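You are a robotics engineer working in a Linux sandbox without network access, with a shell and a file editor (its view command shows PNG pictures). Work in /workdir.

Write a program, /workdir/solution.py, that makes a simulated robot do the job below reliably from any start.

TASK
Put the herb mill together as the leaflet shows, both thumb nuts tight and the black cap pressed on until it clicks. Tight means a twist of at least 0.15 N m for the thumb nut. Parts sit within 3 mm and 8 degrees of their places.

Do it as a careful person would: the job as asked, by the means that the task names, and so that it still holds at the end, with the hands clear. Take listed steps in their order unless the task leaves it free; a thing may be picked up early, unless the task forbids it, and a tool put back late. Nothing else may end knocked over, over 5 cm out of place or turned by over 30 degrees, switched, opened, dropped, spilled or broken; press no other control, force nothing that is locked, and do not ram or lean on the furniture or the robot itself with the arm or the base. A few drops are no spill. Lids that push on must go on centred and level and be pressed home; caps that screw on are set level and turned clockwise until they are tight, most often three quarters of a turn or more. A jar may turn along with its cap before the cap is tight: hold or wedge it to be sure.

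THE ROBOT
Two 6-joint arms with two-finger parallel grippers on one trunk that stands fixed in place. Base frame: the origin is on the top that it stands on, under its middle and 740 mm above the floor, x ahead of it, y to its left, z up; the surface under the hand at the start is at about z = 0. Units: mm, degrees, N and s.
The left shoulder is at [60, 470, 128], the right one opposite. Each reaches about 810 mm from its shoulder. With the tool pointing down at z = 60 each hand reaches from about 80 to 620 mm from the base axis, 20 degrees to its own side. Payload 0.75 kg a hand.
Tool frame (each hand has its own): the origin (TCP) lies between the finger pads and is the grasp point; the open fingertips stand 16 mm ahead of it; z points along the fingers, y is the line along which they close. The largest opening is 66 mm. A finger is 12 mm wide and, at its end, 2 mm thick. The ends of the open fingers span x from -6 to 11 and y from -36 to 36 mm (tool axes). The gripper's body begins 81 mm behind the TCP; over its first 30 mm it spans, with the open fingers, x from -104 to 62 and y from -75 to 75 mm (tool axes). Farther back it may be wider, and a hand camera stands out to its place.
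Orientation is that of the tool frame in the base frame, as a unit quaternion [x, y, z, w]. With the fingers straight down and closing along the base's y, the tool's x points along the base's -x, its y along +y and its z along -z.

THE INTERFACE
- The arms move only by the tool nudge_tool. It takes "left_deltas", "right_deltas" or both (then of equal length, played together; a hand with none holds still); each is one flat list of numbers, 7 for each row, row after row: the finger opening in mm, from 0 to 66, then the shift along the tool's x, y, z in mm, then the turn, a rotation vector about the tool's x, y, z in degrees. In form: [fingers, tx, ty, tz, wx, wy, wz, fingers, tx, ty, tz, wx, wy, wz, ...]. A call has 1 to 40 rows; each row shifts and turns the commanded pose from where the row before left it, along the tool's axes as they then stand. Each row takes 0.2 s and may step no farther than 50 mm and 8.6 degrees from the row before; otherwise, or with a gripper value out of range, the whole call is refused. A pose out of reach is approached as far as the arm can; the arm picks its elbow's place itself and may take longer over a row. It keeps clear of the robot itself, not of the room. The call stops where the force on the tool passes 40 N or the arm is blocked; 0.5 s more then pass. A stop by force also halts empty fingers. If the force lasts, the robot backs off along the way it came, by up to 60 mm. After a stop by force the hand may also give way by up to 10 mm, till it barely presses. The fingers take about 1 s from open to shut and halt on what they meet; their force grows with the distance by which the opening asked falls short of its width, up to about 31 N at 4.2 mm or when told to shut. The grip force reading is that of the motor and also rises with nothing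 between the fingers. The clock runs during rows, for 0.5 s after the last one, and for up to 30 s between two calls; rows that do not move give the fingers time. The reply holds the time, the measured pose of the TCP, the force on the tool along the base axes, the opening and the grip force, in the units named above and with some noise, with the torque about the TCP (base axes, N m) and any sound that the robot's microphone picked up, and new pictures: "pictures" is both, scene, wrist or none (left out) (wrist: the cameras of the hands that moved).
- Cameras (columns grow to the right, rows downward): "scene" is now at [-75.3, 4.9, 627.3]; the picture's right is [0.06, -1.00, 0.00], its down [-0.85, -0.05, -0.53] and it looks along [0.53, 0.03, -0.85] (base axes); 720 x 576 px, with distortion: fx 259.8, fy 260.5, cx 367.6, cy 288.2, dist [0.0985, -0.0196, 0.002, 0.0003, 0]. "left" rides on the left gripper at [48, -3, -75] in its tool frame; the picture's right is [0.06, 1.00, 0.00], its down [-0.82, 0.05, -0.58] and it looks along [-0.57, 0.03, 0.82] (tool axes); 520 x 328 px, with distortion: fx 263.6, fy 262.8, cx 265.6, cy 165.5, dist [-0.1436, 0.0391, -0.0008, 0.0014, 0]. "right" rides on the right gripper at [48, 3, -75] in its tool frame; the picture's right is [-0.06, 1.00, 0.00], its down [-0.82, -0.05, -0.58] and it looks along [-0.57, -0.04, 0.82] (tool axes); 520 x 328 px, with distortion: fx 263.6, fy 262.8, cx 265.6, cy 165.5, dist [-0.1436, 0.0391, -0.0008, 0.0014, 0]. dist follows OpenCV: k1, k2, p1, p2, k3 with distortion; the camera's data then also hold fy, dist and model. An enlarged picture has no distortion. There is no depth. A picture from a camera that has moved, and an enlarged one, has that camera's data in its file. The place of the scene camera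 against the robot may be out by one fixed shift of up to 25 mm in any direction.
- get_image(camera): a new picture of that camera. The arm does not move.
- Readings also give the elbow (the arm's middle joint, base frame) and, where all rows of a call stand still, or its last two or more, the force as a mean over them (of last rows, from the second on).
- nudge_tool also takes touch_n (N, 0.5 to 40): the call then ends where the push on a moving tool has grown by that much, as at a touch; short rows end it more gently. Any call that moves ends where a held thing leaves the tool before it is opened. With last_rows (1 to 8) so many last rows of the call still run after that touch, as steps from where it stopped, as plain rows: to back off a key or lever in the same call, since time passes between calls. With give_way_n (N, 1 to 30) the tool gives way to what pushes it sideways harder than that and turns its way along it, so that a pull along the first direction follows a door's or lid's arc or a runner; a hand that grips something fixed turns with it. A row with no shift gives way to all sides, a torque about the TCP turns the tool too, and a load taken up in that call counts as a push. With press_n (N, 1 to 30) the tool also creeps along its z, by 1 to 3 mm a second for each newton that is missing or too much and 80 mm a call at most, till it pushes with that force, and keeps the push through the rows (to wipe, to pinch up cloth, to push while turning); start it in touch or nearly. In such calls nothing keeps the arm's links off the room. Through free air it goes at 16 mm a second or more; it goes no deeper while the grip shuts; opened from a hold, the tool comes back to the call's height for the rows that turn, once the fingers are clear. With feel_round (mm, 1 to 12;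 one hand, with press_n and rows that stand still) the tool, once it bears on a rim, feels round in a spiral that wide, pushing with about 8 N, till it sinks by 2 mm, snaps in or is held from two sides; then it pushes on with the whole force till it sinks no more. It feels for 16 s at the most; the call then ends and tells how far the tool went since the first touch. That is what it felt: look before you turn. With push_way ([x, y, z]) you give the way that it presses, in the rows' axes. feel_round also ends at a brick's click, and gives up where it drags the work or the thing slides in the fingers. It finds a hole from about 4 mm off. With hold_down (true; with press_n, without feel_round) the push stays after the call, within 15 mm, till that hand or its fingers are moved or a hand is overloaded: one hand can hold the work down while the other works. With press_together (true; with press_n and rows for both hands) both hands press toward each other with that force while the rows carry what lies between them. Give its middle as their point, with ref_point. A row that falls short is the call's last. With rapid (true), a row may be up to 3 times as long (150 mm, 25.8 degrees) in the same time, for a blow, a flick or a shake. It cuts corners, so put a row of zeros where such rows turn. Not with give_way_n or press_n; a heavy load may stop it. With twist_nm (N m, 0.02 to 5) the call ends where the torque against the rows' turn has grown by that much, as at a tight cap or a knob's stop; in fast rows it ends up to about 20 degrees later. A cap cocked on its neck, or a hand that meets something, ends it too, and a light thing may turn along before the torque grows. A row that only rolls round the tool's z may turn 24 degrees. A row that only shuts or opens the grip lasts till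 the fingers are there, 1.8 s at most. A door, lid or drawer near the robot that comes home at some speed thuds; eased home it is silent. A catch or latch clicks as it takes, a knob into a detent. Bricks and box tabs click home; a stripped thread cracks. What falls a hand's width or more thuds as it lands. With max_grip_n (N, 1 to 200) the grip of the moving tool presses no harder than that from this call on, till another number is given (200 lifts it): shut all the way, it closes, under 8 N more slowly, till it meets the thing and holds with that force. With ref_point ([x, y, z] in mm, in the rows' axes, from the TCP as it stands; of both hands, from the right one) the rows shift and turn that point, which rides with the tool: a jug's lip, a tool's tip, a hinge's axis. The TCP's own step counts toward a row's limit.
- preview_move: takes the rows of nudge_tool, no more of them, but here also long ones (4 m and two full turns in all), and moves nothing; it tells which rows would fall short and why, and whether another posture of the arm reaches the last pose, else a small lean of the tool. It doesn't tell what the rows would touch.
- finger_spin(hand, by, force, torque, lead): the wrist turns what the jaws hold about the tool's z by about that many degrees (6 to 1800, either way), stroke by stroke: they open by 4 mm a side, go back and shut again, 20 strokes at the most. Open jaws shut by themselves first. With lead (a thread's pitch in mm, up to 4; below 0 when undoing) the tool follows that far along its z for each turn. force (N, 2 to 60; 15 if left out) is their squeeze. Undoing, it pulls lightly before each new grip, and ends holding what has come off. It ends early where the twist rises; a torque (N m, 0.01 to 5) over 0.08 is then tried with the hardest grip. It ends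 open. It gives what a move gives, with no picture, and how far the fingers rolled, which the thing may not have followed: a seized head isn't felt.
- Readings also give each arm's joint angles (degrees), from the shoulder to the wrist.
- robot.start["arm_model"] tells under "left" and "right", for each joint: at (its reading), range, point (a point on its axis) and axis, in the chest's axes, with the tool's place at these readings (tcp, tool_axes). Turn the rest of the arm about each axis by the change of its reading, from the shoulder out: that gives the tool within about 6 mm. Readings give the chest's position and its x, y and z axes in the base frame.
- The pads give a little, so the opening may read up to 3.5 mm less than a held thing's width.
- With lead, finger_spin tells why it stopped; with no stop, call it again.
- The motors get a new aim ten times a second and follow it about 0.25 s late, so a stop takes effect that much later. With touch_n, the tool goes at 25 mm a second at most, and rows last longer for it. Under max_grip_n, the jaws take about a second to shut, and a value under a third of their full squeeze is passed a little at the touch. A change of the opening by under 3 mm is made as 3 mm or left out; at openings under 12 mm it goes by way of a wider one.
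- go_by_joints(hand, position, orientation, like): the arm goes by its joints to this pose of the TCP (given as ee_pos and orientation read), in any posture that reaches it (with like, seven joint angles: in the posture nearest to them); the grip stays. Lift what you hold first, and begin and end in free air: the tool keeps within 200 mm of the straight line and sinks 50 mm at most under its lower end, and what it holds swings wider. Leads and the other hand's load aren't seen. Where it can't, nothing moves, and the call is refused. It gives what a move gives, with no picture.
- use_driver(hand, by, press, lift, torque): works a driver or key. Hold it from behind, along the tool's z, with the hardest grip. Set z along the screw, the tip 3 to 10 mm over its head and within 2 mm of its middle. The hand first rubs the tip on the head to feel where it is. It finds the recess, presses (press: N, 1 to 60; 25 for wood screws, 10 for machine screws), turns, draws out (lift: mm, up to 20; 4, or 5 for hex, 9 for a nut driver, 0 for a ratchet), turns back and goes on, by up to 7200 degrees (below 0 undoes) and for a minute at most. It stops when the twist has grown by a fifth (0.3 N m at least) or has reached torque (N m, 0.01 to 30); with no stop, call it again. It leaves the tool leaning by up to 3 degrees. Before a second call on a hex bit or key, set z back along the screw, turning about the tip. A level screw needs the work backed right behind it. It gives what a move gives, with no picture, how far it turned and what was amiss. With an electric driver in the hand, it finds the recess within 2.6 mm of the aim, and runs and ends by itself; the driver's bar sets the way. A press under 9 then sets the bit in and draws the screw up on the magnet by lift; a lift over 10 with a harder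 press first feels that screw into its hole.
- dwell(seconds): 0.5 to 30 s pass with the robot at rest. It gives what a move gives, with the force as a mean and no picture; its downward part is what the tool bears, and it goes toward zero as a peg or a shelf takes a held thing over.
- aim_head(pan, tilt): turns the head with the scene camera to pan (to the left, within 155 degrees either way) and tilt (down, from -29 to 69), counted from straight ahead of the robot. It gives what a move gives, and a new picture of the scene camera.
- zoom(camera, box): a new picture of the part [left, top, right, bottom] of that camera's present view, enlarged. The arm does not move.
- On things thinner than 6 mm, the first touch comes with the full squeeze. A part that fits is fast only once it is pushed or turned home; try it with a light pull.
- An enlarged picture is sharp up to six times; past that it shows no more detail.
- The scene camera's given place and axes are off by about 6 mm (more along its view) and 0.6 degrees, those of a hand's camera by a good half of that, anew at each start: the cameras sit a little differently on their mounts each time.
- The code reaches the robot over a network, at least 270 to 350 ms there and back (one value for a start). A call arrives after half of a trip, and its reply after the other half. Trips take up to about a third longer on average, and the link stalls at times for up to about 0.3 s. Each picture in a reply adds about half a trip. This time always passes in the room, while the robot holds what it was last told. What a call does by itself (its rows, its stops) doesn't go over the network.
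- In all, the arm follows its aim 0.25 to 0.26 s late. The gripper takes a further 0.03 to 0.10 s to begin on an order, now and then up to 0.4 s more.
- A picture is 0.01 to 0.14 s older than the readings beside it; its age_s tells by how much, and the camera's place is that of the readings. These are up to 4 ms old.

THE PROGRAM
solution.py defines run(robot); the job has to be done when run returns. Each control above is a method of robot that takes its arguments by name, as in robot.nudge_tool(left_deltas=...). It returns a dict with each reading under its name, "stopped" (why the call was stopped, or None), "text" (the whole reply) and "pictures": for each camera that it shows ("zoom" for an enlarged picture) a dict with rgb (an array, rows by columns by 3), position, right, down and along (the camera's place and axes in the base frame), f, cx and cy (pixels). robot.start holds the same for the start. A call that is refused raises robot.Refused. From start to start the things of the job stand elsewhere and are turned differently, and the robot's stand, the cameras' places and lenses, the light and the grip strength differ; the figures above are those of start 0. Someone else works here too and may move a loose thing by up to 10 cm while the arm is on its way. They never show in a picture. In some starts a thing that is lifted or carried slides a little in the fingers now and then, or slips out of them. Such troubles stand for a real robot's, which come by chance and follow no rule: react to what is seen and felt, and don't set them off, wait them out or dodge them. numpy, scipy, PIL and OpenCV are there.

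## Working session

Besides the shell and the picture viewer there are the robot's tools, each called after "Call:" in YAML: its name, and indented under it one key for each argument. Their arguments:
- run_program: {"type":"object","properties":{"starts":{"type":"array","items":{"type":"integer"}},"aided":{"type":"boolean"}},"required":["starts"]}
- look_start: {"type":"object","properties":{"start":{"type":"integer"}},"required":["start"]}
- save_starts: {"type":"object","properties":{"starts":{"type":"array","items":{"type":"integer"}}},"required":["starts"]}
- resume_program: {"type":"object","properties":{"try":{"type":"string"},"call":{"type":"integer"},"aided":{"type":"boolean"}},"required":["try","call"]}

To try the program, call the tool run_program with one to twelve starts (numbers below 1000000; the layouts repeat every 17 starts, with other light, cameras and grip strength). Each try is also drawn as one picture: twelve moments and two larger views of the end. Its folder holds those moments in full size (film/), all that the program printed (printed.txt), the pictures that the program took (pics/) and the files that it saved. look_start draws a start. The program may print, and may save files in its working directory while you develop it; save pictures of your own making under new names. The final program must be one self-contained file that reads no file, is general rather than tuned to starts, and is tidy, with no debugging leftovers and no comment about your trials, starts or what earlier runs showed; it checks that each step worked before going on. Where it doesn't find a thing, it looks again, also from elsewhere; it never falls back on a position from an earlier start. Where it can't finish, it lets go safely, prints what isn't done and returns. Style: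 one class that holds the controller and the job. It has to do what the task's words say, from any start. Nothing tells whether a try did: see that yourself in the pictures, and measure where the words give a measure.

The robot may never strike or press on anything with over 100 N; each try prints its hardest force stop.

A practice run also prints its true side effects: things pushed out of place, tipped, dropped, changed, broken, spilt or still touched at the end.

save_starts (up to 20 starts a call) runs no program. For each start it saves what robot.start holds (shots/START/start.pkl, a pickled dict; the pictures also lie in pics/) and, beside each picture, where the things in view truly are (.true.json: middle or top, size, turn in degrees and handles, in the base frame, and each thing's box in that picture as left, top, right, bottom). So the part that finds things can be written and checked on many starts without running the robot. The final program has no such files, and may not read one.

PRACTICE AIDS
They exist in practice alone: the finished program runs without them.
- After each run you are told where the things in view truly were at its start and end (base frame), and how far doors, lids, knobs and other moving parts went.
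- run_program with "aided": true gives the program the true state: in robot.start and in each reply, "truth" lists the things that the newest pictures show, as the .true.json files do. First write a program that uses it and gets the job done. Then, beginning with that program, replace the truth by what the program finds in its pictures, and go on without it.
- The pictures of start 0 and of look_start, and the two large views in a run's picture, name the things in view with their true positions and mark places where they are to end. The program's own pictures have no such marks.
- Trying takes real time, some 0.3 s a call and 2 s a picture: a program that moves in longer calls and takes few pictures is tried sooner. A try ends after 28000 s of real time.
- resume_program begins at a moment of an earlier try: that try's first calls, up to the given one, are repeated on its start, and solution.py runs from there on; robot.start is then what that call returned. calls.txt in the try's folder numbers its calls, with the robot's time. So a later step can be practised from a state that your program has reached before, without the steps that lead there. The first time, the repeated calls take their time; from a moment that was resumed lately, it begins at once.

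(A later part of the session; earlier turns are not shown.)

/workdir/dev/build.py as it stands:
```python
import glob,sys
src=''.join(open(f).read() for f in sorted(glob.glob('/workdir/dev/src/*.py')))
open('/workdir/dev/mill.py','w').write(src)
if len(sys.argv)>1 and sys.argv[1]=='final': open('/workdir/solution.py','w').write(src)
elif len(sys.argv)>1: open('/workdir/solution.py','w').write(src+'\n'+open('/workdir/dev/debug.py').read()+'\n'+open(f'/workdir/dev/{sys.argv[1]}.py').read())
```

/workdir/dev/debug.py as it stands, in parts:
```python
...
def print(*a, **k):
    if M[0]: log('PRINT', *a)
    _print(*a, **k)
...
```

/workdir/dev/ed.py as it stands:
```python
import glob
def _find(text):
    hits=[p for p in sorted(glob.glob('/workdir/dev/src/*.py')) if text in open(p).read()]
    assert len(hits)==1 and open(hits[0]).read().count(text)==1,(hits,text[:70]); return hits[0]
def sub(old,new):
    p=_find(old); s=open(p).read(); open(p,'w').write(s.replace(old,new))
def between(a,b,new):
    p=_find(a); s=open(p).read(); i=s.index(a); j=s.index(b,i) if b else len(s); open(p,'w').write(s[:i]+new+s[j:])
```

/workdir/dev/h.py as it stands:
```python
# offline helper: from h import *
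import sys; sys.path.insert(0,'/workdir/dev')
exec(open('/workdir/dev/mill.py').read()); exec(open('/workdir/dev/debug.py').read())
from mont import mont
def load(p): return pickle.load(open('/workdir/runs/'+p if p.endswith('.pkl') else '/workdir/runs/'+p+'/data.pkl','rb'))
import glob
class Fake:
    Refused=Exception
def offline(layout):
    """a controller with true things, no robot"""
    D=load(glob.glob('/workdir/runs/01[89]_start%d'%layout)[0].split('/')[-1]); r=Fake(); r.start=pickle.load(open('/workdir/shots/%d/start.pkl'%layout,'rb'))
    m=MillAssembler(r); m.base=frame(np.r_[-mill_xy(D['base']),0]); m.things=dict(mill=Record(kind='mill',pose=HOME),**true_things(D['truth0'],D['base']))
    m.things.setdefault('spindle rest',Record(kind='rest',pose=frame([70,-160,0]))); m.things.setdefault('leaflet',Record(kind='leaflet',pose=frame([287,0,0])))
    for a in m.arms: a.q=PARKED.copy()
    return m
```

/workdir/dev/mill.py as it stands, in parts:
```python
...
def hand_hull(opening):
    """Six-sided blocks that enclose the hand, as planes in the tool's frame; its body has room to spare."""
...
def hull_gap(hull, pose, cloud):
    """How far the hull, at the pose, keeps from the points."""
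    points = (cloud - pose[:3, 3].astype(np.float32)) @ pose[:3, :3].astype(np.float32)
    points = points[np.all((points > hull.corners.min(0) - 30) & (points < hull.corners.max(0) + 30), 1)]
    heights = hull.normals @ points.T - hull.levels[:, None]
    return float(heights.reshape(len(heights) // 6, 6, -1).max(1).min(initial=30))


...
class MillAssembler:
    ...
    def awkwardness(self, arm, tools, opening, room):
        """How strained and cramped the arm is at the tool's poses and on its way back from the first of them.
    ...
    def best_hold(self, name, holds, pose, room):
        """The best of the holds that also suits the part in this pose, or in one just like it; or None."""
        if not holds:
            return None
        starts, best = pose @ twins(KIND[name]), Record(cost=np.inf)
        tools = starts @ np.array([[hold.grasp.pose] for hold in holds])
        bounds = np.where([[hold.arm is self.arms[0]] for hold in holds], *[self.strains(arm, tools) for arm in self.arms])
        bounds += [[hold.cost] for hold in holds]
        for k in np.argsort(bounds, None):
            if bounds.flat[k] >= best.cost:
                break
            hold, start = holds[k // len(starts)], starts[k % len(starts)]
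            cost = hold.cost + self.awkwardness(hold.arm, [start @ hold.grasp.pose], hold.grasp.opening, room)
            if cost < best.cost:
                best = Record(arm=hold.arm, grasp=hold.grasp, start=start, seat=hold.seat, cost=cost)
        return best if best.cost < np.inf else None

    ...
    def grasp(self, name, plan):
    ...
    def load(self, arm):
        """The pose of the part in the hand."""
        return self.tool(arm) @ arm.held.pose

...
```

View /workdir/m.png

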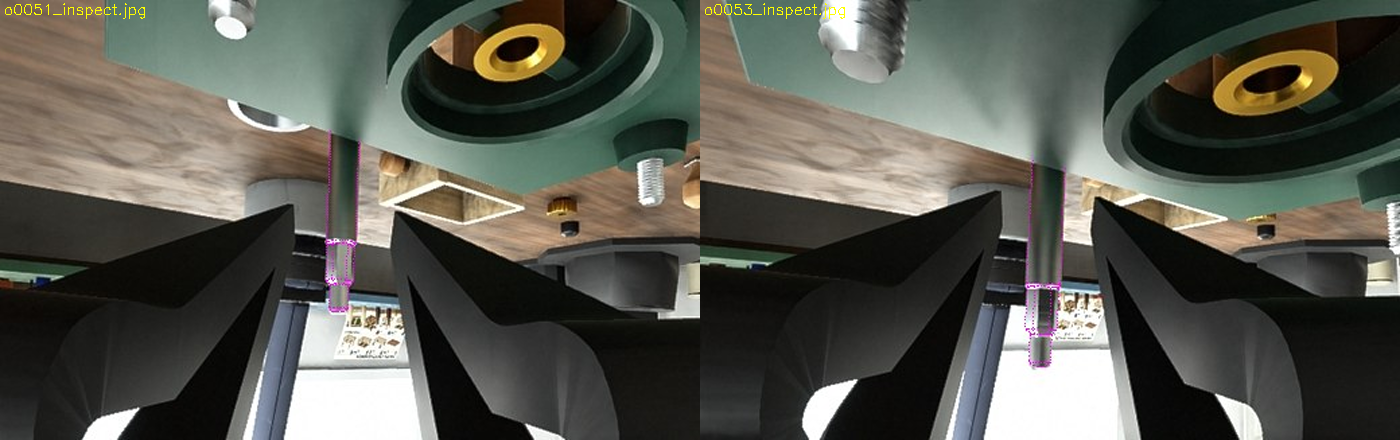

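```bash
cd /workdir/dev; cat > e.py <<'E'
from ed import *
sub('''            cost = hold.cost + self.awkwardness(hold.arm, [start @ hold.grasp.pose], hold.grasp.opening, room)
''','''            tool, opening = start @ hold.grasp.pose, hold.grasp.opening
            cost = (hold.cost + self.awkwardness(hold.arm, [tool], opening, room)
                    + 0.7 * max(0, 4 - hull_gap(hand_hull(round(opening)), tool, room.cloud)))
''')
E
python3 e.py; python3 build.py; python3 - <<'E'
import pickle
s=pickle.load(open('/workdir/shots/0/start.pkl','rb'))
for j in s['arm_model']['left']['joints'] if isinstance(s['arm_model']['left'],dict) and 'joints' in s['arm_model']['left'] else s['arm_model']['left'].items(): print(j)
E
cat t26.py; cat t58.py; cat t46.py
```

```text
('at', [50.88, 11.69, 0.0, 71.15, 0.02, 98.3, 50.62])
('range', [[-175.0, 175.0], [-104.0, 70.0], [0.0, 0.0], [2.0, 178.0], [-175.0, 175.0], [-105.0, 126.0], [-175.0, 175.0]])
('point', [[60.0, 470.0, -48.0], [60.0, 470.0, 0.0], [60.0, 470.0, 0.0], [135.2, 377.6, 281.7], [260.4, 223.6, 306.7], [323.0, 146.6, 319.1], [321.6, 148.3, 214.4]])
('axis', [[0.0, 0.0, -1.0], [0.7758, 0.6309, 0.0], [0.0, 0.0, 0.0], [0.7758, 0.6309, 0.0], [-0.626, 0.7698, -0.1246], [0.7759, 0.6309, -0.0004], [0.0129, -0.0153, 0.9998]])
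('slides', [False, False, False, False, False, False, False])
('tcp', [320.5, 149.7, 119.4])
('tool_axes', [[-0.9999, 0.0038, 0.0122], [0.0039, 0.9999, 0.0153], [-0.0121, 0.0153, -0.9998]])
from h import *
import time,sys
for L in map(int,sys.argv[1:]):
  m=offline(L); s='L%d:'%L; t=time.time()
  for n in ORDER:
    k=KIND[n]
    if n not in m.things: s+=' %s?'%n; m.things[n]=Record(kind=k,pose=m.seats(n)[0].pose); m.fitted.append(n); continue
    if k=='box': seats=[seat_at(slot(depth), slot(-12), raised(slot(-12), 30), cost=150 / depth) for depth in (16, 24, 36, 48)]
    else: seats=m.seats(n)
    ch=[g for g in grasps(k) if k!='nut' or slant(g.pose)>179]
    E=m.holds(n,seats,ch); p=m.best_hold(n,E,m.things[n].pose,m.surroundings([n])); s+=' '+n[:3]+':'
    if not p and E:
      try: r=m.plan_relay(n,E); s+='R%.0f,'%r.cost; p=m.best_hold(n,E,r.seat.pose,m.surroundings([n]))
      except Trouble: s+='NORELAY'
    s+='%s%.0f/%.0f'%(p.arm.side[0],p.cost,180-slant(p.grasp.pose)) if p else 'NONE(%d)'%len(E)
    if k=='box':
      d=p.seat.pose[0,3]+102 if p else 24
      if p: s+=' w%.0f d%.0f'%(p.grasp.width,d)
      try: a,w=m.plan_push(n,d); s+=' push '+a.side[0]
      except Trouble: s+=' NOPUSH'
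    m.things[n].pose=p.seat.pose if p else seats[0].pose; m.fitted.append(n)
  print(s,'%.0fs'%(time.time()-t),flush=True)
from t46 import *
m=upto(8,'box'); room=m.surroundings(['box']); a=m.arms[0]; cloud=CLOUDS['box'].astype(np.float32)
def pose(d,p,y): return frame([d-49.5,0,FLOOR],turn(UP*y)@turn([0,p,0]))@frame([-52.5,0,0])
for off in (-1,1):
  a.errors[3]=off; print('OFF',off)
  for y in (-7,0,7,14):
    for lean in (21,28,35,42,49):
      for flip in (0,180):
        g=[g for g in (gripping([-31.4,y,34.5],pointing(90+flip,s*lean),4) for s in (1,-1)) if g[1,2]<0][0]
        own=min(hull_gap(hand_hull(20), g @ frame(UP * -back), cloud) for back in (0,12,25))
        if own<0.8: continue
        s=''; n=0
        for yaw in (0,-5):
          s+=' | yaw %d:'%yaw
          for d in (-9,0,12,24,36,48,60):
            ok=[p for p in range(0,31,1) if within_limits(m.joints(a,pose(d,p,yaw)@g))]
            if ok: c=m.clearance(a,m.joints(a,pose(d,ok[0],yaw)@g),room,20); s+=' %2d/%-3d'%(ok[0],c); n+=c>0
            else: s+='   .   '
        if n>2: print(' y',y,'lean',lean,'flip',flip,s)
  tools=[(yaw,lean,roll,touching_knob(pointing(yaw,lean)@turn(UP*roll))) for yaw,lean,roll in product(range(-150,106,7),range(10,66,6),range(0,360,30)) if pointing(yaw,lean)[0,2]<.55 and yaw<0]
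  for d in (12,24,30,36,42,48,60,72,88,94):
    T=np.array([slot(d)@t[3] for t in tools]); S=m.strains(a,T); R=[(round(float(m.awkwardness(a,[T[k]],0,room)),1),tools[k][:3],round(carry(tools[k][3],UP*16)[0])) for k in np.flatnonzero(S<9)]; R=sorted(r for r in R if r[0]<99)
    print('  knob d',d,len(R),R[:3])
from h import *
def upto(L,last):
    m=offline(L)
    for n in ORDER[:ORDER.index(last)]: m.things[n].pose=m.seats(n)[0].pose; m.fitted.append(n)
    return m
if __name__=='__main__':
  for name in ('collar','second nut'):
    m=upto(8,name); room=m.surroundings([name]); print(name,m.things[name].pose[:3,3]); k=KIND[name]
    for g in grasps(k,True):
        best=[]
        for a in m.arms:
            for t in twins(k):
                T=m.things[name].pose@t@g.pose; q=m.joints(a,T)
                if within_limits(q): best.append((round(m.clearance(a,q,room,g.opening),1),round(float(m.awkwardness(a,[T],g.opening,room)),1),a.side[0],q.round().tolist()))
        print('lean %.0f'%(180-slant(g.pose)),'cam %.1f'%g.pose[2,0],'cost %.1f'%g.cost,sorted(best,reverse=True)[:2])
```

```bash
cd /workdir/dev; ls; wc -l src/*; ls /workdir
```

```text
__pycache__
a.txt
a0.txt
arm.py
b.txt
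b0.txt
ba.py
ba0.py
ba2.py
build.py
c.txt
core.py
d.txt
debug.py
e.py
ed.py
found.pkl
ft0.pkl
ft1.pkl
h.py
hyps0.pkl
hyps1.pkl
kin.py
lib.py
mill.py
mm.py
models.py
mon.sh
mon.txt
mont.py
mv.pkl
mv2.pkl
mv3.pkl
parts0.pkl
parts0.py
src
src_043
src_046
src_051
src_052
src_055
src_057
src_061
t1.py
t10.py
t11.py
t12.py
t13.py
t14.py
t15.py
t16.py
t17.py
t18.py
t19.py
t2.py
t20.py
t21.py
t22.py
t23.py
t24.py
t25.py
t26.py
t3.py
t30.py
t31.py
t32.py
t33.py
t34.py
t35.py
t36.py
t37.py
t38.py
t39.py
t4.py
t40.py
t41.py
t42.py
t43.py
t44.py
t45.py
t46.py
t47.py
t48.py
t49.py
t5.py
t50.py
t51.py
t52.py
t53.py
t54.py
t55.py
t56.py
t57.py
t58.py
t6.py
t60.py
t61.py
t62.py
t63.py
t64.py
t7.py
t8.py
t9.py
x1.py
x10.py
x11.py
x12.py
x13.py
x14.py
x15.py
x2.py
x3.py
x4.py
x5.py
x6.py
x7.py
x8.py
x9.py
   188 src/10_geometry.py
   243 src/20_shapes.py
   284 src/30_vision.py
    82 src/40_arm.py
   433 src/50_controller.py
   184 src/60_finding.py
   369 src/70_handling.py
    92 src/80_job.py
   144 src/85_rest.py
   118 src/90_run.py
  2137 total
c772.png
c775.png
c901.png
dev
m.png
m1.png
pics
runs
sheet.py
sheet0.png
sheet1.png
shots
solution.py
start0
```

```bash
cd /workdir/dev; cat debug.py; cat x9.py; cat build.py; cat t26.py
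```

```text
# ---- development only
import pickle, time, traceback, json, os
from PIL import Image
np.set_printoptions(precision=2, suppress=True, linewidth=200)
LOG = None
def log(*a):
    global LOG
    if LOG is None: LOG = open('log.txt', 'a')
    LOG.write(' '.join(map(str, a)) + '\n'); LOG.flush()
def draw(view, items, scale=1):
    im = cv2.resize(view.rgb, None, fx=scale, fy=scale, interpolation=cv2.INTER_CUBIC)
    for k, (cam, s, T, others) in enumerate(items):
        i = outline(view, cam, s, T, others)
        for u, v in (project(view, carry(inverse(cam) @ T, s.points[i])) + .5) * scale - .5:
            im[int(round(v)), int(round(u))] = [(255, 0, 255), (0, 255, 255), (255, 255, 0)][k % 3]
    return im
class Debug(MillAssembler):
    n = 0; lastview = None; snapped = False
    def call(self, control, **k):
        r = super().call(control, **k); self.n += 1
        if 'truth' in r: self.state['truth'] = r['truth']
        odd = [l for l in r['text'].split('\n') if not l.startswith(('clock', 'left_', 'right_', 'chest', 'head pan', 'left joints', 'right joints')) and not (l.startswith('stops so far'))]
        if control not in ('zoom', 'get_image', 'aim_head') and odd: log('  #%d' % self.n, control, ' | '.join(odd)[:400])
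        return r
    def look(self, *a, **k):
        v = super().look(*a, **k); v.n = self.n; return v
    def show(self, tag, view, items):
        Image.fromarray(draw(view, items)).save(f'o{view.n:04d}_{tag}.jpg', quality=88)
    def keep(self, name, **k):
        pickle.dump(k, open(name + '.pkl', 'wb'))
def slim(v):
    return {k: x for k, x in vars(v).items() if k not in ('tone', 'maps', 'screens', 'depth')}
def fat(d):
    v = Record(**d); v.tone = np.log(cv2.GaussianBlur(v.rgb.astype(np.float32), (0, 0), 0.9) + 25); v.maps = {}; v.screens = []; v.depth = None; return v
KINDS = {'mill box': 'box', 'burr spindle': 'spindle', 'burr ring': 'ring', 'mill hopper': 'hopper', 'hopper lid': 'lid', 'setting collar': 'collar',
         'crank handle': 'crank', 'thumb nut': 'nut', 'spindle cap': 'cap', 'spindle rest': 'rest', 'leaflet': 'leaflet'}
def mill_xy(base):
    p = inverse(base)[:2, 3]
    return np.array(min([(350, 30), (350, 80), (300, 30), (300, 80), (200, 80), (200, 30), (250, 30), (250, 80)], key=lambda c: norm(p - c)), float)
def true_things(truth, base):
    out = {}; c = mill_xy(base)
    for t in (truth['things'] if isinstance(truth, dict) else truth):
        kind = KINDS.get(t['name'])
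        if not kind: continue
        yaw = t['yaw'] + {'box': 90, 'leaflet': 90}.get(kind, 0)
        pose = upright([t['centre'][0] - c[0], t['centre'][1] - c[1], t['foot_top_z'][0]], yaw)
        if kind == 'crank': pose = pose @ frame([-29.5, 0, 0])
        name = {'nut': 'first nut', 'rest': 'spindle rest'}.get(kind, kind); name = name if name not in out else {'nut': 'second nut'}.get(kind, kind + '2')
        out[name] = Record(kind=kind, pose=pose, tilt=t.get('tilt'))
    return out
def brief(T): return '%s t%.1f y%.1f' % (np.array2string(T[:3, 3], precision=1), slant(T), heading(T[:3, 0]))
import sys
_refine, _resect, M = refine, resect, [None]
def _tag():
    f = sys._getframe(2)
    return (f.f_back or f if f.f_code.co_name[0] == '<' else f).f_code.co_name
def refine(view, kind, pose, others, *a, **k):
    f = _refine(view, kind, pose, others, *a, **k); tag = _tag(); m = M[0]
    if m and hasattr(view, 'n') and tag not in ('search', 'recognise', 'find_leaflet') and tag[0] != '<':
        m.show(tag, view, [(view.pose, SHAPES[kind], f.pose, others)])
        T = true_things(m.state.get('truth') or [], m.base); T = [t for t in T.values() if t.kind == kind]
        t = min(T, key=lambda t: norm(t.pose[:3, 3] - f.pose[:3, 3])) if T else None
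        log(' #%d' % m.n, tag, kind, 'q %.2f/%.2f' % (f.quality, f.share), brief(f.pose), '| true %s t%s y%.0f' % (t.pose[:3, 3].round(), t.tilt, heading(t.pose[:3, 0])) if t else '')
    return f
def resect(view, camera, shape, reach, others=(), *a, **k):
    f = _resect(view, camera, shape, reach, others, *a, **k); tag = _tag(); m = M[0]
    if m and tag == 'orient':
        m.show(tag, view, [(f.pose, shape, HOME, others)]); log(' #%d' % m.n, tag, 'q %.2f' % f.quality, difference(f.pose, view.pose))
    return f
def _truth(self, *names):
    T = true_things(self.state.get('truth') or [], self.base)
    log('   truth', {k: '%s yaw %.0f tilt %s' % (t.pose[:3, 3], heading(t.pose[:3, 0]), t.tilt) for k, t in T.items() if k in names})
def _state(self, arm, tag=''):
    s = self.state; p = arm.side + '_'; f = lambda a: np.array2string(np.asarray(a, float), precision=1)
    log(' #%d' % self.n, tag, 't%.0f' % s['clock'], brief(self.load(arm)) if arm.held else 'tool ' + f(self.tool(arm)[:3, 3]), 'F', f(s[p + 'contact_force']), 'Mz %.2f' % s[p + 'ft_torque'][2], 'w', self.width(arm), 'lag', f(joints_for(arm.side, arm.aim) - arm.q))
    self.save(str(self.n), True)
def _save(self, tag, quiet=False):
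    d = {k: v for k, v in vars(self).items() if k not in ('robot', 'state', 'lenses', 'nudge', 'assemble')}; d['lenses'] = {k: Record(f=v.f, c=v.c, size=v.size, dist=v.dist, pose=v.pose) for k, v in self.lenses.items()}
    os.makedirs('st', exist_ok=True); pickle.dump(d, open('st/%s.pkl' % tag, 'wb'))
    if not quiet: log('=== checkpoint', tag, 'call', self.n, 'clock', self.state['clock'], 'cpu %.0f' % time.process_time())
def restore(cls, robot, *paths):
    import glob
    def far(p):
        d = pickle.load(open(p, 'rb'))
        return sum(norm(chain(a.side, a.q).pose[:3, 3] - robot.start[a.side + '_ee_pos']) for a in d['arms'])
    path = min((f for p in paths for f in glob.glob('/workdir/runs/' + p + '.pkl')), key=far)[14:-4]; log('restored', path)
    m = cls.__new__(cls); vars(m).update(pickle.load(open('/workdir/runs/' + path + '.pkl', 'rb'))); m.robot = robot; m.state = robot.start; M[0] = m; vars(m).setdefault("glances", []); return m
Debug.truth, Debug.tell, Debug.save = _truth, _state, _save
def _traced(name):
    def f(self, arm, *a, **k):
        r = getattr(MillAssembler, name)(self, arm, *a, **k)
        if hasattr(self, 'lenses'): self.tell(arm, name)
        return r
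    setattr(Debug, name, f)
for _n in ('bring', 'settle', 'bear', 'let_go', 'descend'): _traced(_n)
def _grasp(self, name, plan):
    log('PLAN', name, plan.arm.side, 'cost %.1f' % plan.cost, 'lean %.0f' % (180 - slant(plan.grasp.pose)), 'to', plan.seat.pose[:3, 3].round(), 'w', plan.grasp.width, [self.joints(plan.arm, T @ plan.grasp.pose).round() for T in (self.things[name].pose, plan.seat.pose)])
    MillAssembler.grasp(self, name, plan)
Debug.grasp = _grasp
def _init(self, robot): MillAssembler.__init__(self, robot); M[0] = self
Debug.__init__ = _init
def prepare(robot):
    m = Debug(robot); m.find_mill(); m.survey(); log('missing', m.missing(), {k: round(float(t.quality), 2) for k, t in m.things.items() if k != 'mill'})
    for arm in m.arms: m.calibrate(arm); log(arm.side, arm.errors); m.park(arm)
    m.find_all(); log('missing', m.missing()); m.ready = True; m.save('ready'); return m
_print = print
def print(*a, **k):
    if M[0]: log('PRINT', *a)
    _print(*a, **k)
def _fit_part(self, name, again):
    if name == 'spindle' and not again: log('missing', self.missing(), [a.errors for a in self.arms]); self.ready = True; self.save('ready')
    try: MillAssembler.fit_part(self, name, again)
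    except (ValueError, LookupError): log(traceback.format_exc()); raise
    self.save(name.replace(' ', '_'))
def _search(self, coarse, fine, *a):
    before = set(self.things); MillAssembler.search(self, coarse, fine, *a); T = true_things(self.state.get('truth') or [], self.base)
    if 'ready' in vars(self):
        for k in set(self.things) - before:
            f = self.things[k]; t = min([t for t in T.values() if t.kind == f.kind], key=lambda t: norm(t.pose[:3, 3] - f.pose[:3, 3]), default=None)
            log(' #%d FOUND' % self.n, k, 'by hand' if fine.screens else 'by head', 'q %.2f/%.2f' % (f.quality, f.share), brief(f.pose), '| true %s t%s y%.0f' % (t.pose[:3, 3].round(), t.tilt, heading(t.pose[:3, 0])) if t else '')
            fine.n = self.n; self.show('found_' + f.kind, fine, [(fine.pose, SHAPES[f.kind], f.pose, fine.screens)])
Debug.search = _search
def _take_stock(self, name):
    self.save('trouble%d' % self.n); MillAssembler.take_stock(self, name)
    log('STOCK', {k: brief(self.things[k].pose) for k in self.loose()}, 'missing', self.missing()); self.save('stock%d' % self.n)
Debug.fit_part, Debug.take_stock = _fit_part, _take_stock
def go(m, names=None):
    try:
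        if names is not None: m.assemble = lambda: [m.persist('fit the ' + n, partial(m.fit_part, n)) for n in names if n not in m.fitted]
        m.work(); m.look(None); log('END', [(t['name'], t['centre'], t['yaw'], t.get('tilt')) for t in (lambda t: t['things'] if isinstance(t, dict) else t)(m.state.get('truth') or [])])
    except Exception: log(traceback.format_exc()); print('EXC')
def _follow(self, arm, path, push=None, **k):
    MillAssembler.follow(self, arm, path, push, **k)
    if push is not None and push[0]: log(' #%d' % self.n, 'push %.1f' % push[0], 'tip', carry(self.tool(arm), UP * 16).round(1), 'F', self.state[arm.side + '_contact_force'], 'q', arm.q.round())
Debug.follow = _follow
def _roll(self, arm, rows, **k):
    r = MillAssembler.roll(self, arm, rows, **k)
    if k: log(' #%d' % self.n, 'twist Mz %.2f' % self.state[arm.side + '_ft_torque'][2], 'lag %.2f' % (joints_for(arm.side, arm.aim) - arm.q)[5], 'grip', self.state[arm.side + '_finger_force'], 'STOP' if r else '')
    return r
Debug.roll = _roll
def run(robot): go(Debug(robot))
import glob,sys
src=''.join(open(f).read() for f in sorted(glob.glob('/workdir/dev/src/*.py')))
open('/workdir/dev/mill.py','w').write(src)
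if len(sys.argv)>1 and sys.argv[1]=='final': open('/workdir/solution.py','w').write(src)
elif len(sys.argv)>1: open('/workdir/solution.py','w').write(src+'\n'+open('/workdir/dev/debug.py').read()+'\n'+open(f'/workdir/dev/{sys.argv[1]}.py').read())
from h import *
import time,sys
for L in map(int,sys.argv[1:]):
  m=offline(L); s='L%d:'%L; t=time.time()
  for n in ORDER:
    k=KIND[n]
    if n not in m.things: s+=' %s?'%n; m.things[n]=Record(kind=k,pose=m.seats(n)[0].pose); m.fitted.append(n); continue
    if k=='box': seats=[seat_at(slot(depth), slot(-12), raised(slot(-12), 30), cost=150 / depth) for depth in (16, 24, 36, 48)]
    else: seats=m.seats(n)
    ch=[g for g in grasps(k) if k!='nut' or slant(g.pose)>179]
    E=m.holds(n,seats,ch); p=m.best_hold(n,E,m.things[n].pose,m.surroundings([n])); s+=' '+n[:3]+':'
    if not p and E:
      try: r=m.plan_relay(n,E); s+='R%.0f,'%r.cost; p=m.best_hold(n,E,r.seat.pose,m.surroundings([n]))
      except Trouble: s+='NORELAY'
    s+='%s%.0f/%.0f'%(p.arm.side[0],p.cost,180-slant(p.grasp.pose)) if p else 'NONE(%d)'%len(E)
    if k=='box':
      d=p.seat.pose[0,3]+102 if p else 24
      if p: s+=' w%.0f d%.0f'%(p.grasp.width,d)
      try: a,w=m.plan_push(n,d); s+=' push '+a.side[0]
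      except Trouble: s+=' NOPUSH'
    m.things[n].pose=p.seat.pose if p else seats[0].pose; m.fitted.append(n)
  print(s,'%.0fs'%(time.time()-t),flush=True)
```

```bash
cd /workdir/dev; python3 build.py x9; timeout 400 python3 t26.py 14 0; python3 -m pyflakes mill.py 2>&1 | head
```

```text
L14: spi:l6/48 rin:l1/16 hop:l1/16 fir:r8/0 sec:R5,l4/0 lid:l1/24 col:r2/40 cra:r7/24 cap:r2/40 box:l12/28 w8 d36 push l 20s
L0: spi:l0/24 rin:l1/16 hop:l2/24 fir:r5/0 sec:R5,l5/0 lid:l1/24 col:r2/32 cra:r6/24 cap:r2/32 box:l9/21 w8 d36 push l 18s
python3.13: No module named pyflakes
```

Call:
run_program:
  starts: [84,85,86,87,88,89,90,91,94,95,96,97]

```text
start 84: the program ran to its end; ended at 1273 s after 553 calls; force stops 0; side effects: none; picture: runs/062_start84/film.png
truly, at the start (base frame, mm): mill box middle [454.0, 177.0, 19.0], turned -85.0 degrees; burr spindle middle [495.0, -78.0, 58.0], turned -97.0 degrees; burr ring middle [305.0, 177.0, 10.0], turned 86.0 degrees; mill hopper middle [401.0, 292.0, 24.0], turned -18.0 degrees; hopper lid middle [296.0, 464.0, 8.0], turned 100.0 degrees; setting collar middle [332.0, -240.0, 5.0], turned -134.0 degrees; crank handle middle [471.0, 47.0, 17.0], turned -82.0 degrees; thumb nut middle [484.0, -197.0, 7.0], turned 6.0 degrees; thumb nut middle [435.0, -55.0, 7.0], turned 101.0 degrees; spindle cap middle [230.0, -10.0, 8.0], turned -139.0 degrees; spindle rest middle [420.0, -130.0, 11.0], turned -90.0 degrees; leaflet middle [639.0, 30.0, 133.0], turned -90.0 degrees
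truly, at the end (base frame, mm): mill box middle [335.0, 29.0, 27.0], turned -89.0 degrees; mill hopper middle [351.0, 30.0, 100.0], turned 90.0 degrees; hopper lid middle [351.0, 30.0, 132.0], turned -169.0 degrees; setting collar middle [351.0, 29.0, 144.0], turned 168.0 degrees; crank handle middle [353.0, -2.0, 165.0], turned -86.0 degrees; thumb nut middle [350.0, -30.0, 89.0], turned 67.0 degrees; thumb nut middle [350.0, 90.0, 89.0], turned 74.0 degrees; spindle cap middle [351.0, 29.0, 169.0], turned -139.0 degrees
Attempt 1 to fit the collar failed: the collar does not sit in its place.
The herb mill is put together.

start 85: the program ran to its end; ended at 1442 s after 620 calls; force stops 0; side effects: none; picture: runs/062_start85/film.png
truly, at the start (base frame, mm): mill box middle [183.0, 183.0, 19.0], turned 138.0 degrees; burr spindle middle [199.0, 79.0, 58.0], turned 59.0 degrees; burr ring middle [225.0, -64.0, 10.0], turned 167.0 degrees; mill hopper middle [428.0, 297.0, 24.0], turned 131.0 degrees; hopper lid middle [269.0, 396.0, 8.0], turned 68.0 degrees; setting collar middle [192.0, -374.0, 5.0], turned 9.0 degrees; crank handle middle [208.0, -218.0, 17.0], turned 106.0 degrees; thumb nut middle [453.0, -339.0, 7.0], turned -11.0 degrees; thumb nut middle [442.0, -225.0, 7.0], turned -4.0 degrees; spindle cap middle [443.0, -42.0, 8.0], turned 48.0 degrees; spindle rest middle [420.0, -130.0, 11.0], turned -90.0 degrees; leaflet middle [627.0, 25.0, 133.0], turned -91.0 degrees
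truly, at the end (base frame, mm): mill box middle [336.0, 30.0, 27.0], turned -90.0 degrees; mill hopper middle [350.0, 30.0, 100.0], turned 90.0 degrees; hopper lid middle [350.0, 30.0, 132.0], turned 172.0 degrees; setting collar middle [350.0, 30.0, 144.0], turned -109.0 degrees; crank handle middle [350.0, -1.0, 165.0], turned -89.0 degrees; thumb nut middle [350.0, -30.0, 89.0], turned 58.0 degrees; thumb nut middle [350.0, 90.0, 89.0], turned 17.0 degrees; spindle cap middle [350.0, 30.0, 169.0], turned -24.0 degrees
Attempt 1 to fit the crank failed: the crank does not sit in its place.
The herb mill is put together.

start 86: the program ran to its end; ended at 1597 s after 707 calls; force stops 0; side effects: none; picture: runs/062_start86/film.png
truly, at the start (base frame, mm): mill box middle [135.0, 283.0, 19.0], turned -82.0 degrees; burr spindle middle [440.0, -6.0, 58.0], turned -59.0 degrees; burr ring middle [227.0, 189.0, 10.0], turned -55.0 degrees; mill hopper middle [385.0, 460.0, 24.0], turned 76.0 degrees; hopper lid middle [215.0, 396.0, 8.0], turned 151.0 degrees; setting collar middle [226.0, 59.0, 5.0], turned -54.0 degrees; crank handle middle [455.0, 146.0, 17.0], turned 160.0 degrees; thumb nut middle [244.0, -325.0, 7.0], turned 44.0 degrees; thumb nut middle [498.0, -4.0, 7.0], turned 121.0 degrees; spindle cap middle [300.0, -346.0, 8.0], turned 53.0 degrees
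truly, at the end (base frame, mm): mill box middle [336.0, 80.0, 27.0], turned -90.0 degrees; burr ring middle [350.0, 80.0, 78.0], turned 64.0 degrees; mill hopper middle [350.0, 81.0, 100.0], turned -90.0 degrees; hopper lid middle [350.0, 80.0, 132.0], turned -90.0 degrees; setting collar middle [350.0, 80.0, 144.0], turned -55.0 degrees; crank handle middle [351.0, 49.0, 165.0], turned -89.0 degrees; thumb nut middle [350.0, 140.0, 89.0], turned -64.0 degrees; thumb nut middle [350.0, 20.0, 89.0], turned -9.0 degrees; spindle cap middle [350.0, 80.0, 169.0], turned -128.0 degrees
Attempt 1 to fit the second nut failed: the second nut is not where it was.
The herb mill is put together.

start 87: the program ran to its end; ended at 1261 s after 538 calls; force stops 0; side effects: none; picture: runs/062_start87/film.png
truly, at the start (base frame, mm): mill box middle [350.0, 251.0, 19.0], turned -70.0 degrees; burr spindle middle [343.0, 167.0, 58.0], turned -142.0 degrees; burr ring middle [359.0, -283.0, 10.0], turned -108.0 degrees; mill hopper middle [559.0, 344.0, 24.0], turned 126.0 degrees; hopper lid middle [239.0, 402.0, 8.0], turned 176.0 degrees; setting collar middle [261.0, -264.0, 5.0], turned -103.0 degrees; crank handle middle [417.0, -465.0, 17.0], turned 43.0 degrees; thumb nut middle [403.0, -392.0, 7.0], turned -158.0 degrees; thumb nut middle [184.0, -57.0, 7.0], turned 16.0 degrees; spindle cap middle [226.0, -25.0, 8.0], turned -159.0 degrees; spindle rest middle [420.0, -130.0, 11.0], turned -90.0 degrees; leaflet middle [600.0, 7.0, 133.0], turned -80.0 degrees
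truly, at the end (base frame, mm): mill box middle [335.0, 30.0, 27.0], turned -90.0 degrees; burr spindle middle [349.0, 31.0, 111.0], turned -91.0 degrees; burr ring middle [350.0, 30.0, 78.0], turned -168.0 degrees; mill hopper middle [349.0, 30.0, 100.0], turned 90.0 degrees; hopper lid middle [349.0, 30.0, 132.0], turned -76.0 degrees; setting collar middle [349.0, 31.0, 144.0], turned -178.0 degrees; crank handle middle [348.0, 0.0, 165.0], turned -90.0 degrees; thumb nut middle [350.0, -30.0, 89.0], turned -82.0 degrees; thumb nut middle [350.0, 90.0, 89.0], turned -26.0 degrees; spindle cap middle [349.0, 31.0, 169.0], turned -159.0 degrees
The herb mill is put together.

start 88: the program ran to its end; ended at 1402 s after 567 calls; force stops 0; side effects: none; picture: runs/062_start88/film.png
truly, at the start (base frame, mm): mill box middle [208.0, 121.0, 19.0], turned 71.0 degrees; burr spindle middle [486.0, -112.0, 58.0], turned 164.0 degrees; burr ring middle [338.0, -116.0, 10.0], turned -105.0 degrees; mill hopper middle [463.0, 61.0, 24.0], turned 86.0 degrees; hopper lid middle [312.0, 251.0, 8.0], turned 37.0 degrees; setting collar middle [436.0, -292.0, 5.0], turned 113.0 degrees; crank handle middle [336.0, -243.0, 17.0], turned 114.0 degrees; thumb nut middle [273.0, -197.0, 7.0], turned 85.0 degrees; thumb nut middle [248.0, -64.0, 7.0], turned -82.0 degrees; spindle cap middle [224.0, -22.0, 8.0], turned 61.0 degrees; spindle rest middle [420.0, -130.0, 11.0], turned -90.0 degrees; leaflet middle [631.0, -1.0, 133.0], turned -88.0 degrees
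truly, at the end (base frame, mm): mill box middle [336.0, 29.0, 27.0], turned -90.0 degrees; burr spindle middle [350.0, 30.0, 111.0], turned 149.0 degrees; burr ring middle [350.0, 30.0, 78.0], turned -162.0 degrees; mill hopper middle [350.0, 30.0, 100.0], turned 90.0 degrees; hopper lid middle [350.0, 30.0, 132.0], turned 105.0 degrees; setting collar middle [350.0, 30.0, 144.0], turned -97.0 degrees; crank handle middle [349.0, -1.0, 165.0], turned -91.0 degrees; thumb nut middle [350.0, -30.0, 89.0], turned 126.0 degrees; thumb nut middle [350.0, 90.0, 89.0], turned -96.0 degrees; spindle cap middle [350.0, 30.0, 169.0], turned 61.0 degrees
Attempt 1 to fit the hopper failed: the hopper is not where it was.
Attempt 1 to fit the box failed: the box is not home.
The herb mill is put together.

start 89: the program ran to its end; ended at 1504 s after 629 calls; force stops 0; side effects: none; picture: runs/062_start89/film.png
truly, at the start (base frame, mm): mill box middle [222.0, 169.0, 19.0], turned -30.0 degrees; burr spindle middle [298.0, -148.0, 58.0], turned 79.0 degrees; burr ring middle [197.0, -279.0, 10.0], turned 58.0 degrees; mill hopper middle [387.0, 413.0, 24.0], turned 125.0 degrees; hopper lid middle [404.0, 228.0, 8.0], turned -173.0 degrees; setting collar middle [159.0, 22.0, 5.0], turned 126.0 degrees; crank handle middle [452.0, -32.0, 17.0], turned 51.0 degrees; thumb nut middle [403.0, -260.0, 7.0], turned -144.0 degrees; thumb nut middle [373.0, -383.0, 7.0], turned 112.0 degrees; spindle cap middle [333.0, 134.0, 8.0], turned 157.0 degrees; spindle rest middle [420.0, -130.0, 11.0], turned -90.0 degrees; leaflet middle [639.0, 30.0, 133.0], turned -90.0 degrees
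truly, at the end (base frame, mm): mill box middle [335.0, 30.0, 27.0], turned -90.0 degrees; burr spindle middle [350.0, 29.0, 111.0], turned -29.0 degrees; mill hopper middle [350.0, 29.0, 100.0], turned -90.0 degrees; hopper lid middle [350.0, 29.0, 132.0], turned -143.0 degrees; setting collar middle [350.0, 29.0, 144.0], turned 168.0 degrees; crank handle middle [351.0, -2.0, 165.0], turned -88.0 degrees; thumb nut middle [350.0, 90.0, 89.0], turned -154.0 degrees; thumb nut middle [350.0, -30.0, 89.0], turned -171.0 degrees; spindle cap middle [350.0, 29.0, 169.0], turned 171.0 degrees
Attempt 1 to fit the box failed: the box slipped out of the fingers.
The herb mill is put together.

start 90: the program ran to its end; ended at 1321 s after 558 calls; force stops 0; side effects: none; picture: runs/062_start90/film.png
truly, at the start (base frame, mm): mill box middle [196.0, 236.0, 19.0], turned 134.0 degrees; burr spindle middle [426.0, 35.0, 58.0], turned -169.0 degrees; burr ring middle [168.0, 91.0, 10.0], turned -112.0 degrees; mill hopper middle [396.0, 284.0, 24.0], turned -107.0 degrees; hopper lid middle [206.0, 411.0, 8.0], turned 126.0 degrees; setting collar middle [114.0, -185.0, 5.0], turned 154.0 degrees; crank handle middle [113.0, -3.0, 17.0], turned 180.0 degrees; thumb nut middle [335.0, -252.0, 7.0], turned 58.0 degrees; thumb nut middle [161.0, -132.0, 7.0], turned 86.0 degrees; spindle cap middle [341.0, -348.0, 8.0], turned 32.0 degrees
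truly, at the end (base frame, mm): mill box middle [285.0, 80.0, 27.0], turned -91.0 degrees; burr spindle middle [301.0, 80.0, 111.0], turned 89.0 degrees; mill hopper middle [300.0, 80.0, 100.0], turned -90.0 degrees; hopper lid middle [301.0, 80.0, 132.0], turned -126.0 degrees; setting collar middle [301.0, 79.0, 144.0], turned 61.0 degrees; crank handle middle [300.0, 49.0, 165.0], turned -92.0 degrees; thumb nut middle [300.0, 20.0, 89.0], turned 117.0 degrees; thumb nut middle [300.0, 140.0, 89.0], turned 27.0 degrees; spindle cap middle [301.0, 80.0, 169.0], turned -27.0 degrees
Attempt 1 to fit the cap failed: the cap is not where it was.
The herb mill is put together.

start 91: the program ran to its end; ended at 1391 s after 560 calls; force stops 0; side effects: none; picture: runs/062_start91/film.png
truly, at the start (base frame, mm): mill box middle [205.0, 331.0, 19.0], turned -62.0 degrees; burr spindle middle [407.0, 56.0, 58.0], turned -104.0 degrees; burr ring middle [175.0, 15.0, 10.0], turned 176.0 degrees; mill hopper middle [418.0, 437.0, 24.0], turned -160.0 degrees; hopper lid middle [232.0, 461.0, 8.0], turned 178.0 degrees; setting collar middle [361.0, -225.0, 5.0], turned -103.0 degrees; crank handle middle [181.0, -237.0, 17.0], turned -9.0 degrees; thumb nut middle [183.0, -154.0, 7.0], turned 12.0 degrees; thumb nut middle [65.0, -274.0, 7.0], turned 65.0 degrees; spindle cap middle [214.0, 191.0, 8.0], turned -170.0 degrees; spindle rest middle [370.0, -80.0, 11.0], turned -90.0 degrees; leaflet middle [582.0, 97.0, 133.0], turned -90.0 degrees
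truly, at the end (base frame, mm): mill box middle [285.0, 79.0, 27.0], turned -90.0 degrees; burr spindle middle [300.0, 79.0, 111.0], turned 147.0 degrees; mill hopper middle [300.0, 79.0, 100.0], turned -90.0 degrees; hopper lid middle [300.0, 79.0, 132.0], turned -108.0 degrees; setting collar middle [300.0, 78.0, 144.0], turned -148.0 degrees; crank handle middle [299.0, 48.0, 165.0], turned -93.0 degrees; thumb nut middle [300.0, 20.0, 89.0], turned 25.0 degrees; thumb nut middle [300.0, 140.0, 89.0], turned 5.0 degrees; spindle cap middle [301.0, 78.0, 169.0], turned -140.0 degrees
Attempt 1 to fit the hopper failed: the hopper is not where it was.
Attempt 1 to fit the box failed: the box is not home.
The herb mill is put together.

start 94: the program ran to its end; ended at 1476 s after 617 calls; force stops 0; side effects: none; picture: runs/062_start94/film.png
truly, at the start (base frame, mm): mill box middle [182.0, 72.0, 19.0], turned 136.0 degrees; burr spindle middle [481.0, 117.0, 58.0], turned -7.0 degrees; burr ring middle [343.0, -88.0, 10.0], turned -11.0 degrees; mill hopper middle [428.0, 240.0, 24.0], turned 67.0 degrees; hopper lid middle [282.0, 430.0, 8.0], turned 67.0 degrees; setting collar middle [302.0, -156.0, 5.0], turned -150.0 degrees; crank handle middle [377.0, -223.0, 17.0], turned 105.0 degrees; thumb nut middle [533.0, -254.0, 7.0], turned -128.0 degrees; thumb nut middle [248.0, -91.0, 7.0], turned -111.0 degrees; spindle cap middle [446.0, -295.0, 8.0], turned -7.0 degrees; spindle rest middle [420.0, -130.0, 11.0], turned -90.0 degrees; leaflet middle [639.0, 30.0, 133.0], turned -90.0 degrees
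truly, at the end (base frame, mm): mill box middle [335.0, 29.0, 27.0], turned -90.0 degrees; burr spindle middle [350.0, 30.0, 111.0], turned -90.0 degrees; burr ring middle [350.0, 30.0, 78.0], turned -69.0 degrees; mill hopper middle [350.0, 31.0, 100.0], turned 90.0 degrees; hopper lid middle [350.0, 31.0, 132.0], turned 168.0 degrees; setting collar middle [350.0, 30.0, 144.0], turned 146.0 degrees; crank handle middle [349.0, -1.0, 165.0], turned -91.0 degrees; thumb nut middle [350.0, -30.0, 89.0], turned -44.0 degrees; thumb nut middle [350.0, 90.0, 89.0], turned -155.0 degrees; spindle cap middle [350.0, 30.0, 169.0], turned 82.0 degrees
Attempt 1 to fit the ring failed: the ring slipped out of the fingers.
Attempt 1 to fit the box failed: the box is not home.
The herb mill is put together.

start 95: the program ran to its end; ended at 1344 s after 602 calls; force stops 0; side effects: none; picture: runs/062_start95/film.png
truly, at the start (base frame, mm): mill box middle [162.0, 315.0, 19.0], turned -33.0 degrees; burr spindle middle [446.0, 7.0, 58.0], turned -74.0 degrees; burr ring middle [205.0, 115.0, 10.0], turned -15.0 degrees; mill hopper middle [341.0, 388.0, 24.0], turned 47.0 degrees; hopper lid middle [328.0, 244.0, 8.0], turned 47.0 degrees; setting collar middle [346.0, -62.0, 5.0], turned -18.0 degrees; crank handle middle [225.0, -139.0, 17.0], turned -118.0 degrees; thumb nut middle [249.0, -294.0, 7.0], turned -107.0 degrees; thumb nut middle [228.0, -26.0, 7.0], turned 22.0 degrees; spindle cap middle [306.0, -291.0, 8.0], turned 102.0 degrees; spindle rest middle [420.0, -80.0, 11.0], turned -90.0 degrees; leaflet middle [616.0, 100.0, 133.0], turned -84.0 degrees
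truly, at the end (base frame, mm): mill box middle [336.0, 79.0, 27.0], turned -90.0 degrees; mill hopper middle [350.0, 79.0, 100.0], turned 90.0 degrees; hopper lid middle [350.0, 79.0, 132.0], turned 106.0 degrees; setting collar middle [350.0, 79.0, 144.0], turned -110.0 degrees; crank handle middle [349.0, 48.0, 165.0], turned -91.0 degrees; thumb nut middle [350.0, 140.0, 89.0], turned -153.0 degrees; thumb nut middle [350.0, 20.0, 89.0], turned 12.0 degrees; spindle cap middle [350.0, 79.0, 169.0], turned 44.0 degrees
The herb mill is put together.

start 96: the program ran to its end; ended at 1401 s after 583 calls; force stops 0; side effects: none; picture: runs/062_start96/film.png
truly, at the start (base frame, mm): mill box middle [81.0, 263.0, 19.0], turned -24.0 degrees; burr spindle middle [481.0, -277.0, 58.0], turned -125.0 degrees; burr ring middle [323.0, -304.0, 10.0], turned 174.0 degrees; mill hopper middle [381.0, 237.0, 24.0], turned 114.0 degrees; hopper lid middle [153.0, 51.0, 8.0], turned -18.0 degrees; setting collar middle [286.0, -138.0, 5.0], turned -19.0 degrees; crank handle middle [122.0, -268.0, 17.0], turned 14.0 degrees; thumb nut middle [428.0, -197.0, 7.0], turned 71.0 degrees; thumb nut middle [128.0, -69.0, 7.0], turned 122.0 degrees; spindle cap middle [288.0, -86.0, 8.0], turned 97.0 degrees; spindle rest middle [370.0, -130.0, 11.0], turned -90.0 degrees; leaflet middle [569.0, -22.0, 133.0], turned -91.0 degrees
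truly, at the end (base frame, mm): mill box middle [286.0, 30.0, 27.0], turned -90.0 degrees; burr spindle middle [300.0, 30.0, 111.0], turned -27.0 degrees; mill hopper middle [299.0, 30.0, 100.0], turned -90.0 degrees; hopper lid middle [300.0, 29.0, 132.0], turned 10.0 degrees; setting collar middle [300.0, 29.0, 144.0], turned -65.0 degrees; crank handle middle [301.0, -1.0, 165.0], turned -87.0 degrees; thumb nut middle [300.0, -30.0, 89.0], turned 109.0 degrees; thumb nut middle [300.0, 90.0, 89.0], turned 116.0 degrees; spindle cap middle [300.0, 30.0, 169.0], turned 67.0 degrees
The herb mill is put together.

start 97: the program ran to its end; ended at 1285 s after 562 calls; force stops 0; side effects: none; picture: runs/062_start97/film.png
truly, at the start (base frame, mm): mill box middle [247.0, 172.0, 19.0], turned 167.0 degrees; burr spindle middle [150.0, -238.0, 58.0], turned -150.0 degrees; burr ring middle [326.0, -143.0, 10.0], turned -108.0 degrees; mill hopper middle [338.0, 348.0, 24.0], turned 85.0 degrees; hopper lid middle [138.0, 301.0, 8.0], turned 103.0 degrees; setting collar middle [193.0, -57.0, 5.0], turned 152.0 degrees; crank handle middle [226.0, 23.0, 17.0], turned 154.0 degrees; thumb nut middle [247.0, -255.0, 7.0], turned 170.0 degrees; thumb nut middle [292.0, -375.0, 7.0], turned -70.0 degrees; spindle cap middle [305.0, -439.0, 8.0], turned 95.0 degrees; leaflet middle [580.0, 144.0, 133.0], turned -103.0 degrees; spindle rest middle [420.0, -130.0, 11.0], turned -90.0 degrees
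truly, at the end (base frame, mm): mill box middle [335.0, 30.0, 27.0], turned -90.0 degrees; burr ring middle [350.0, 30.0, 78.0], turned -167.0 degrees; mill hopper middle [350.0, 30.0, 100.0], turned -89.0 degrees; hopper lid middle [350.0, 29.0, 132.0], turned -122.0 degrees; setting collar middle [349.0, 29.0, 144.0], turned 92.0 degrees; crank handle middle [349.0, -2.0, 165.0], turned -91.0 degrees; thumb nut middle [350.0, 90.0, 89.0], turned -172.0 degrees; thumb nut middle [350.0, -30.0, 89.0], turned -12.0 degrees; spindle cap middle [349.0, 29.0, 169.0], turned -24.0 degrees
The herb mill is put together.
```

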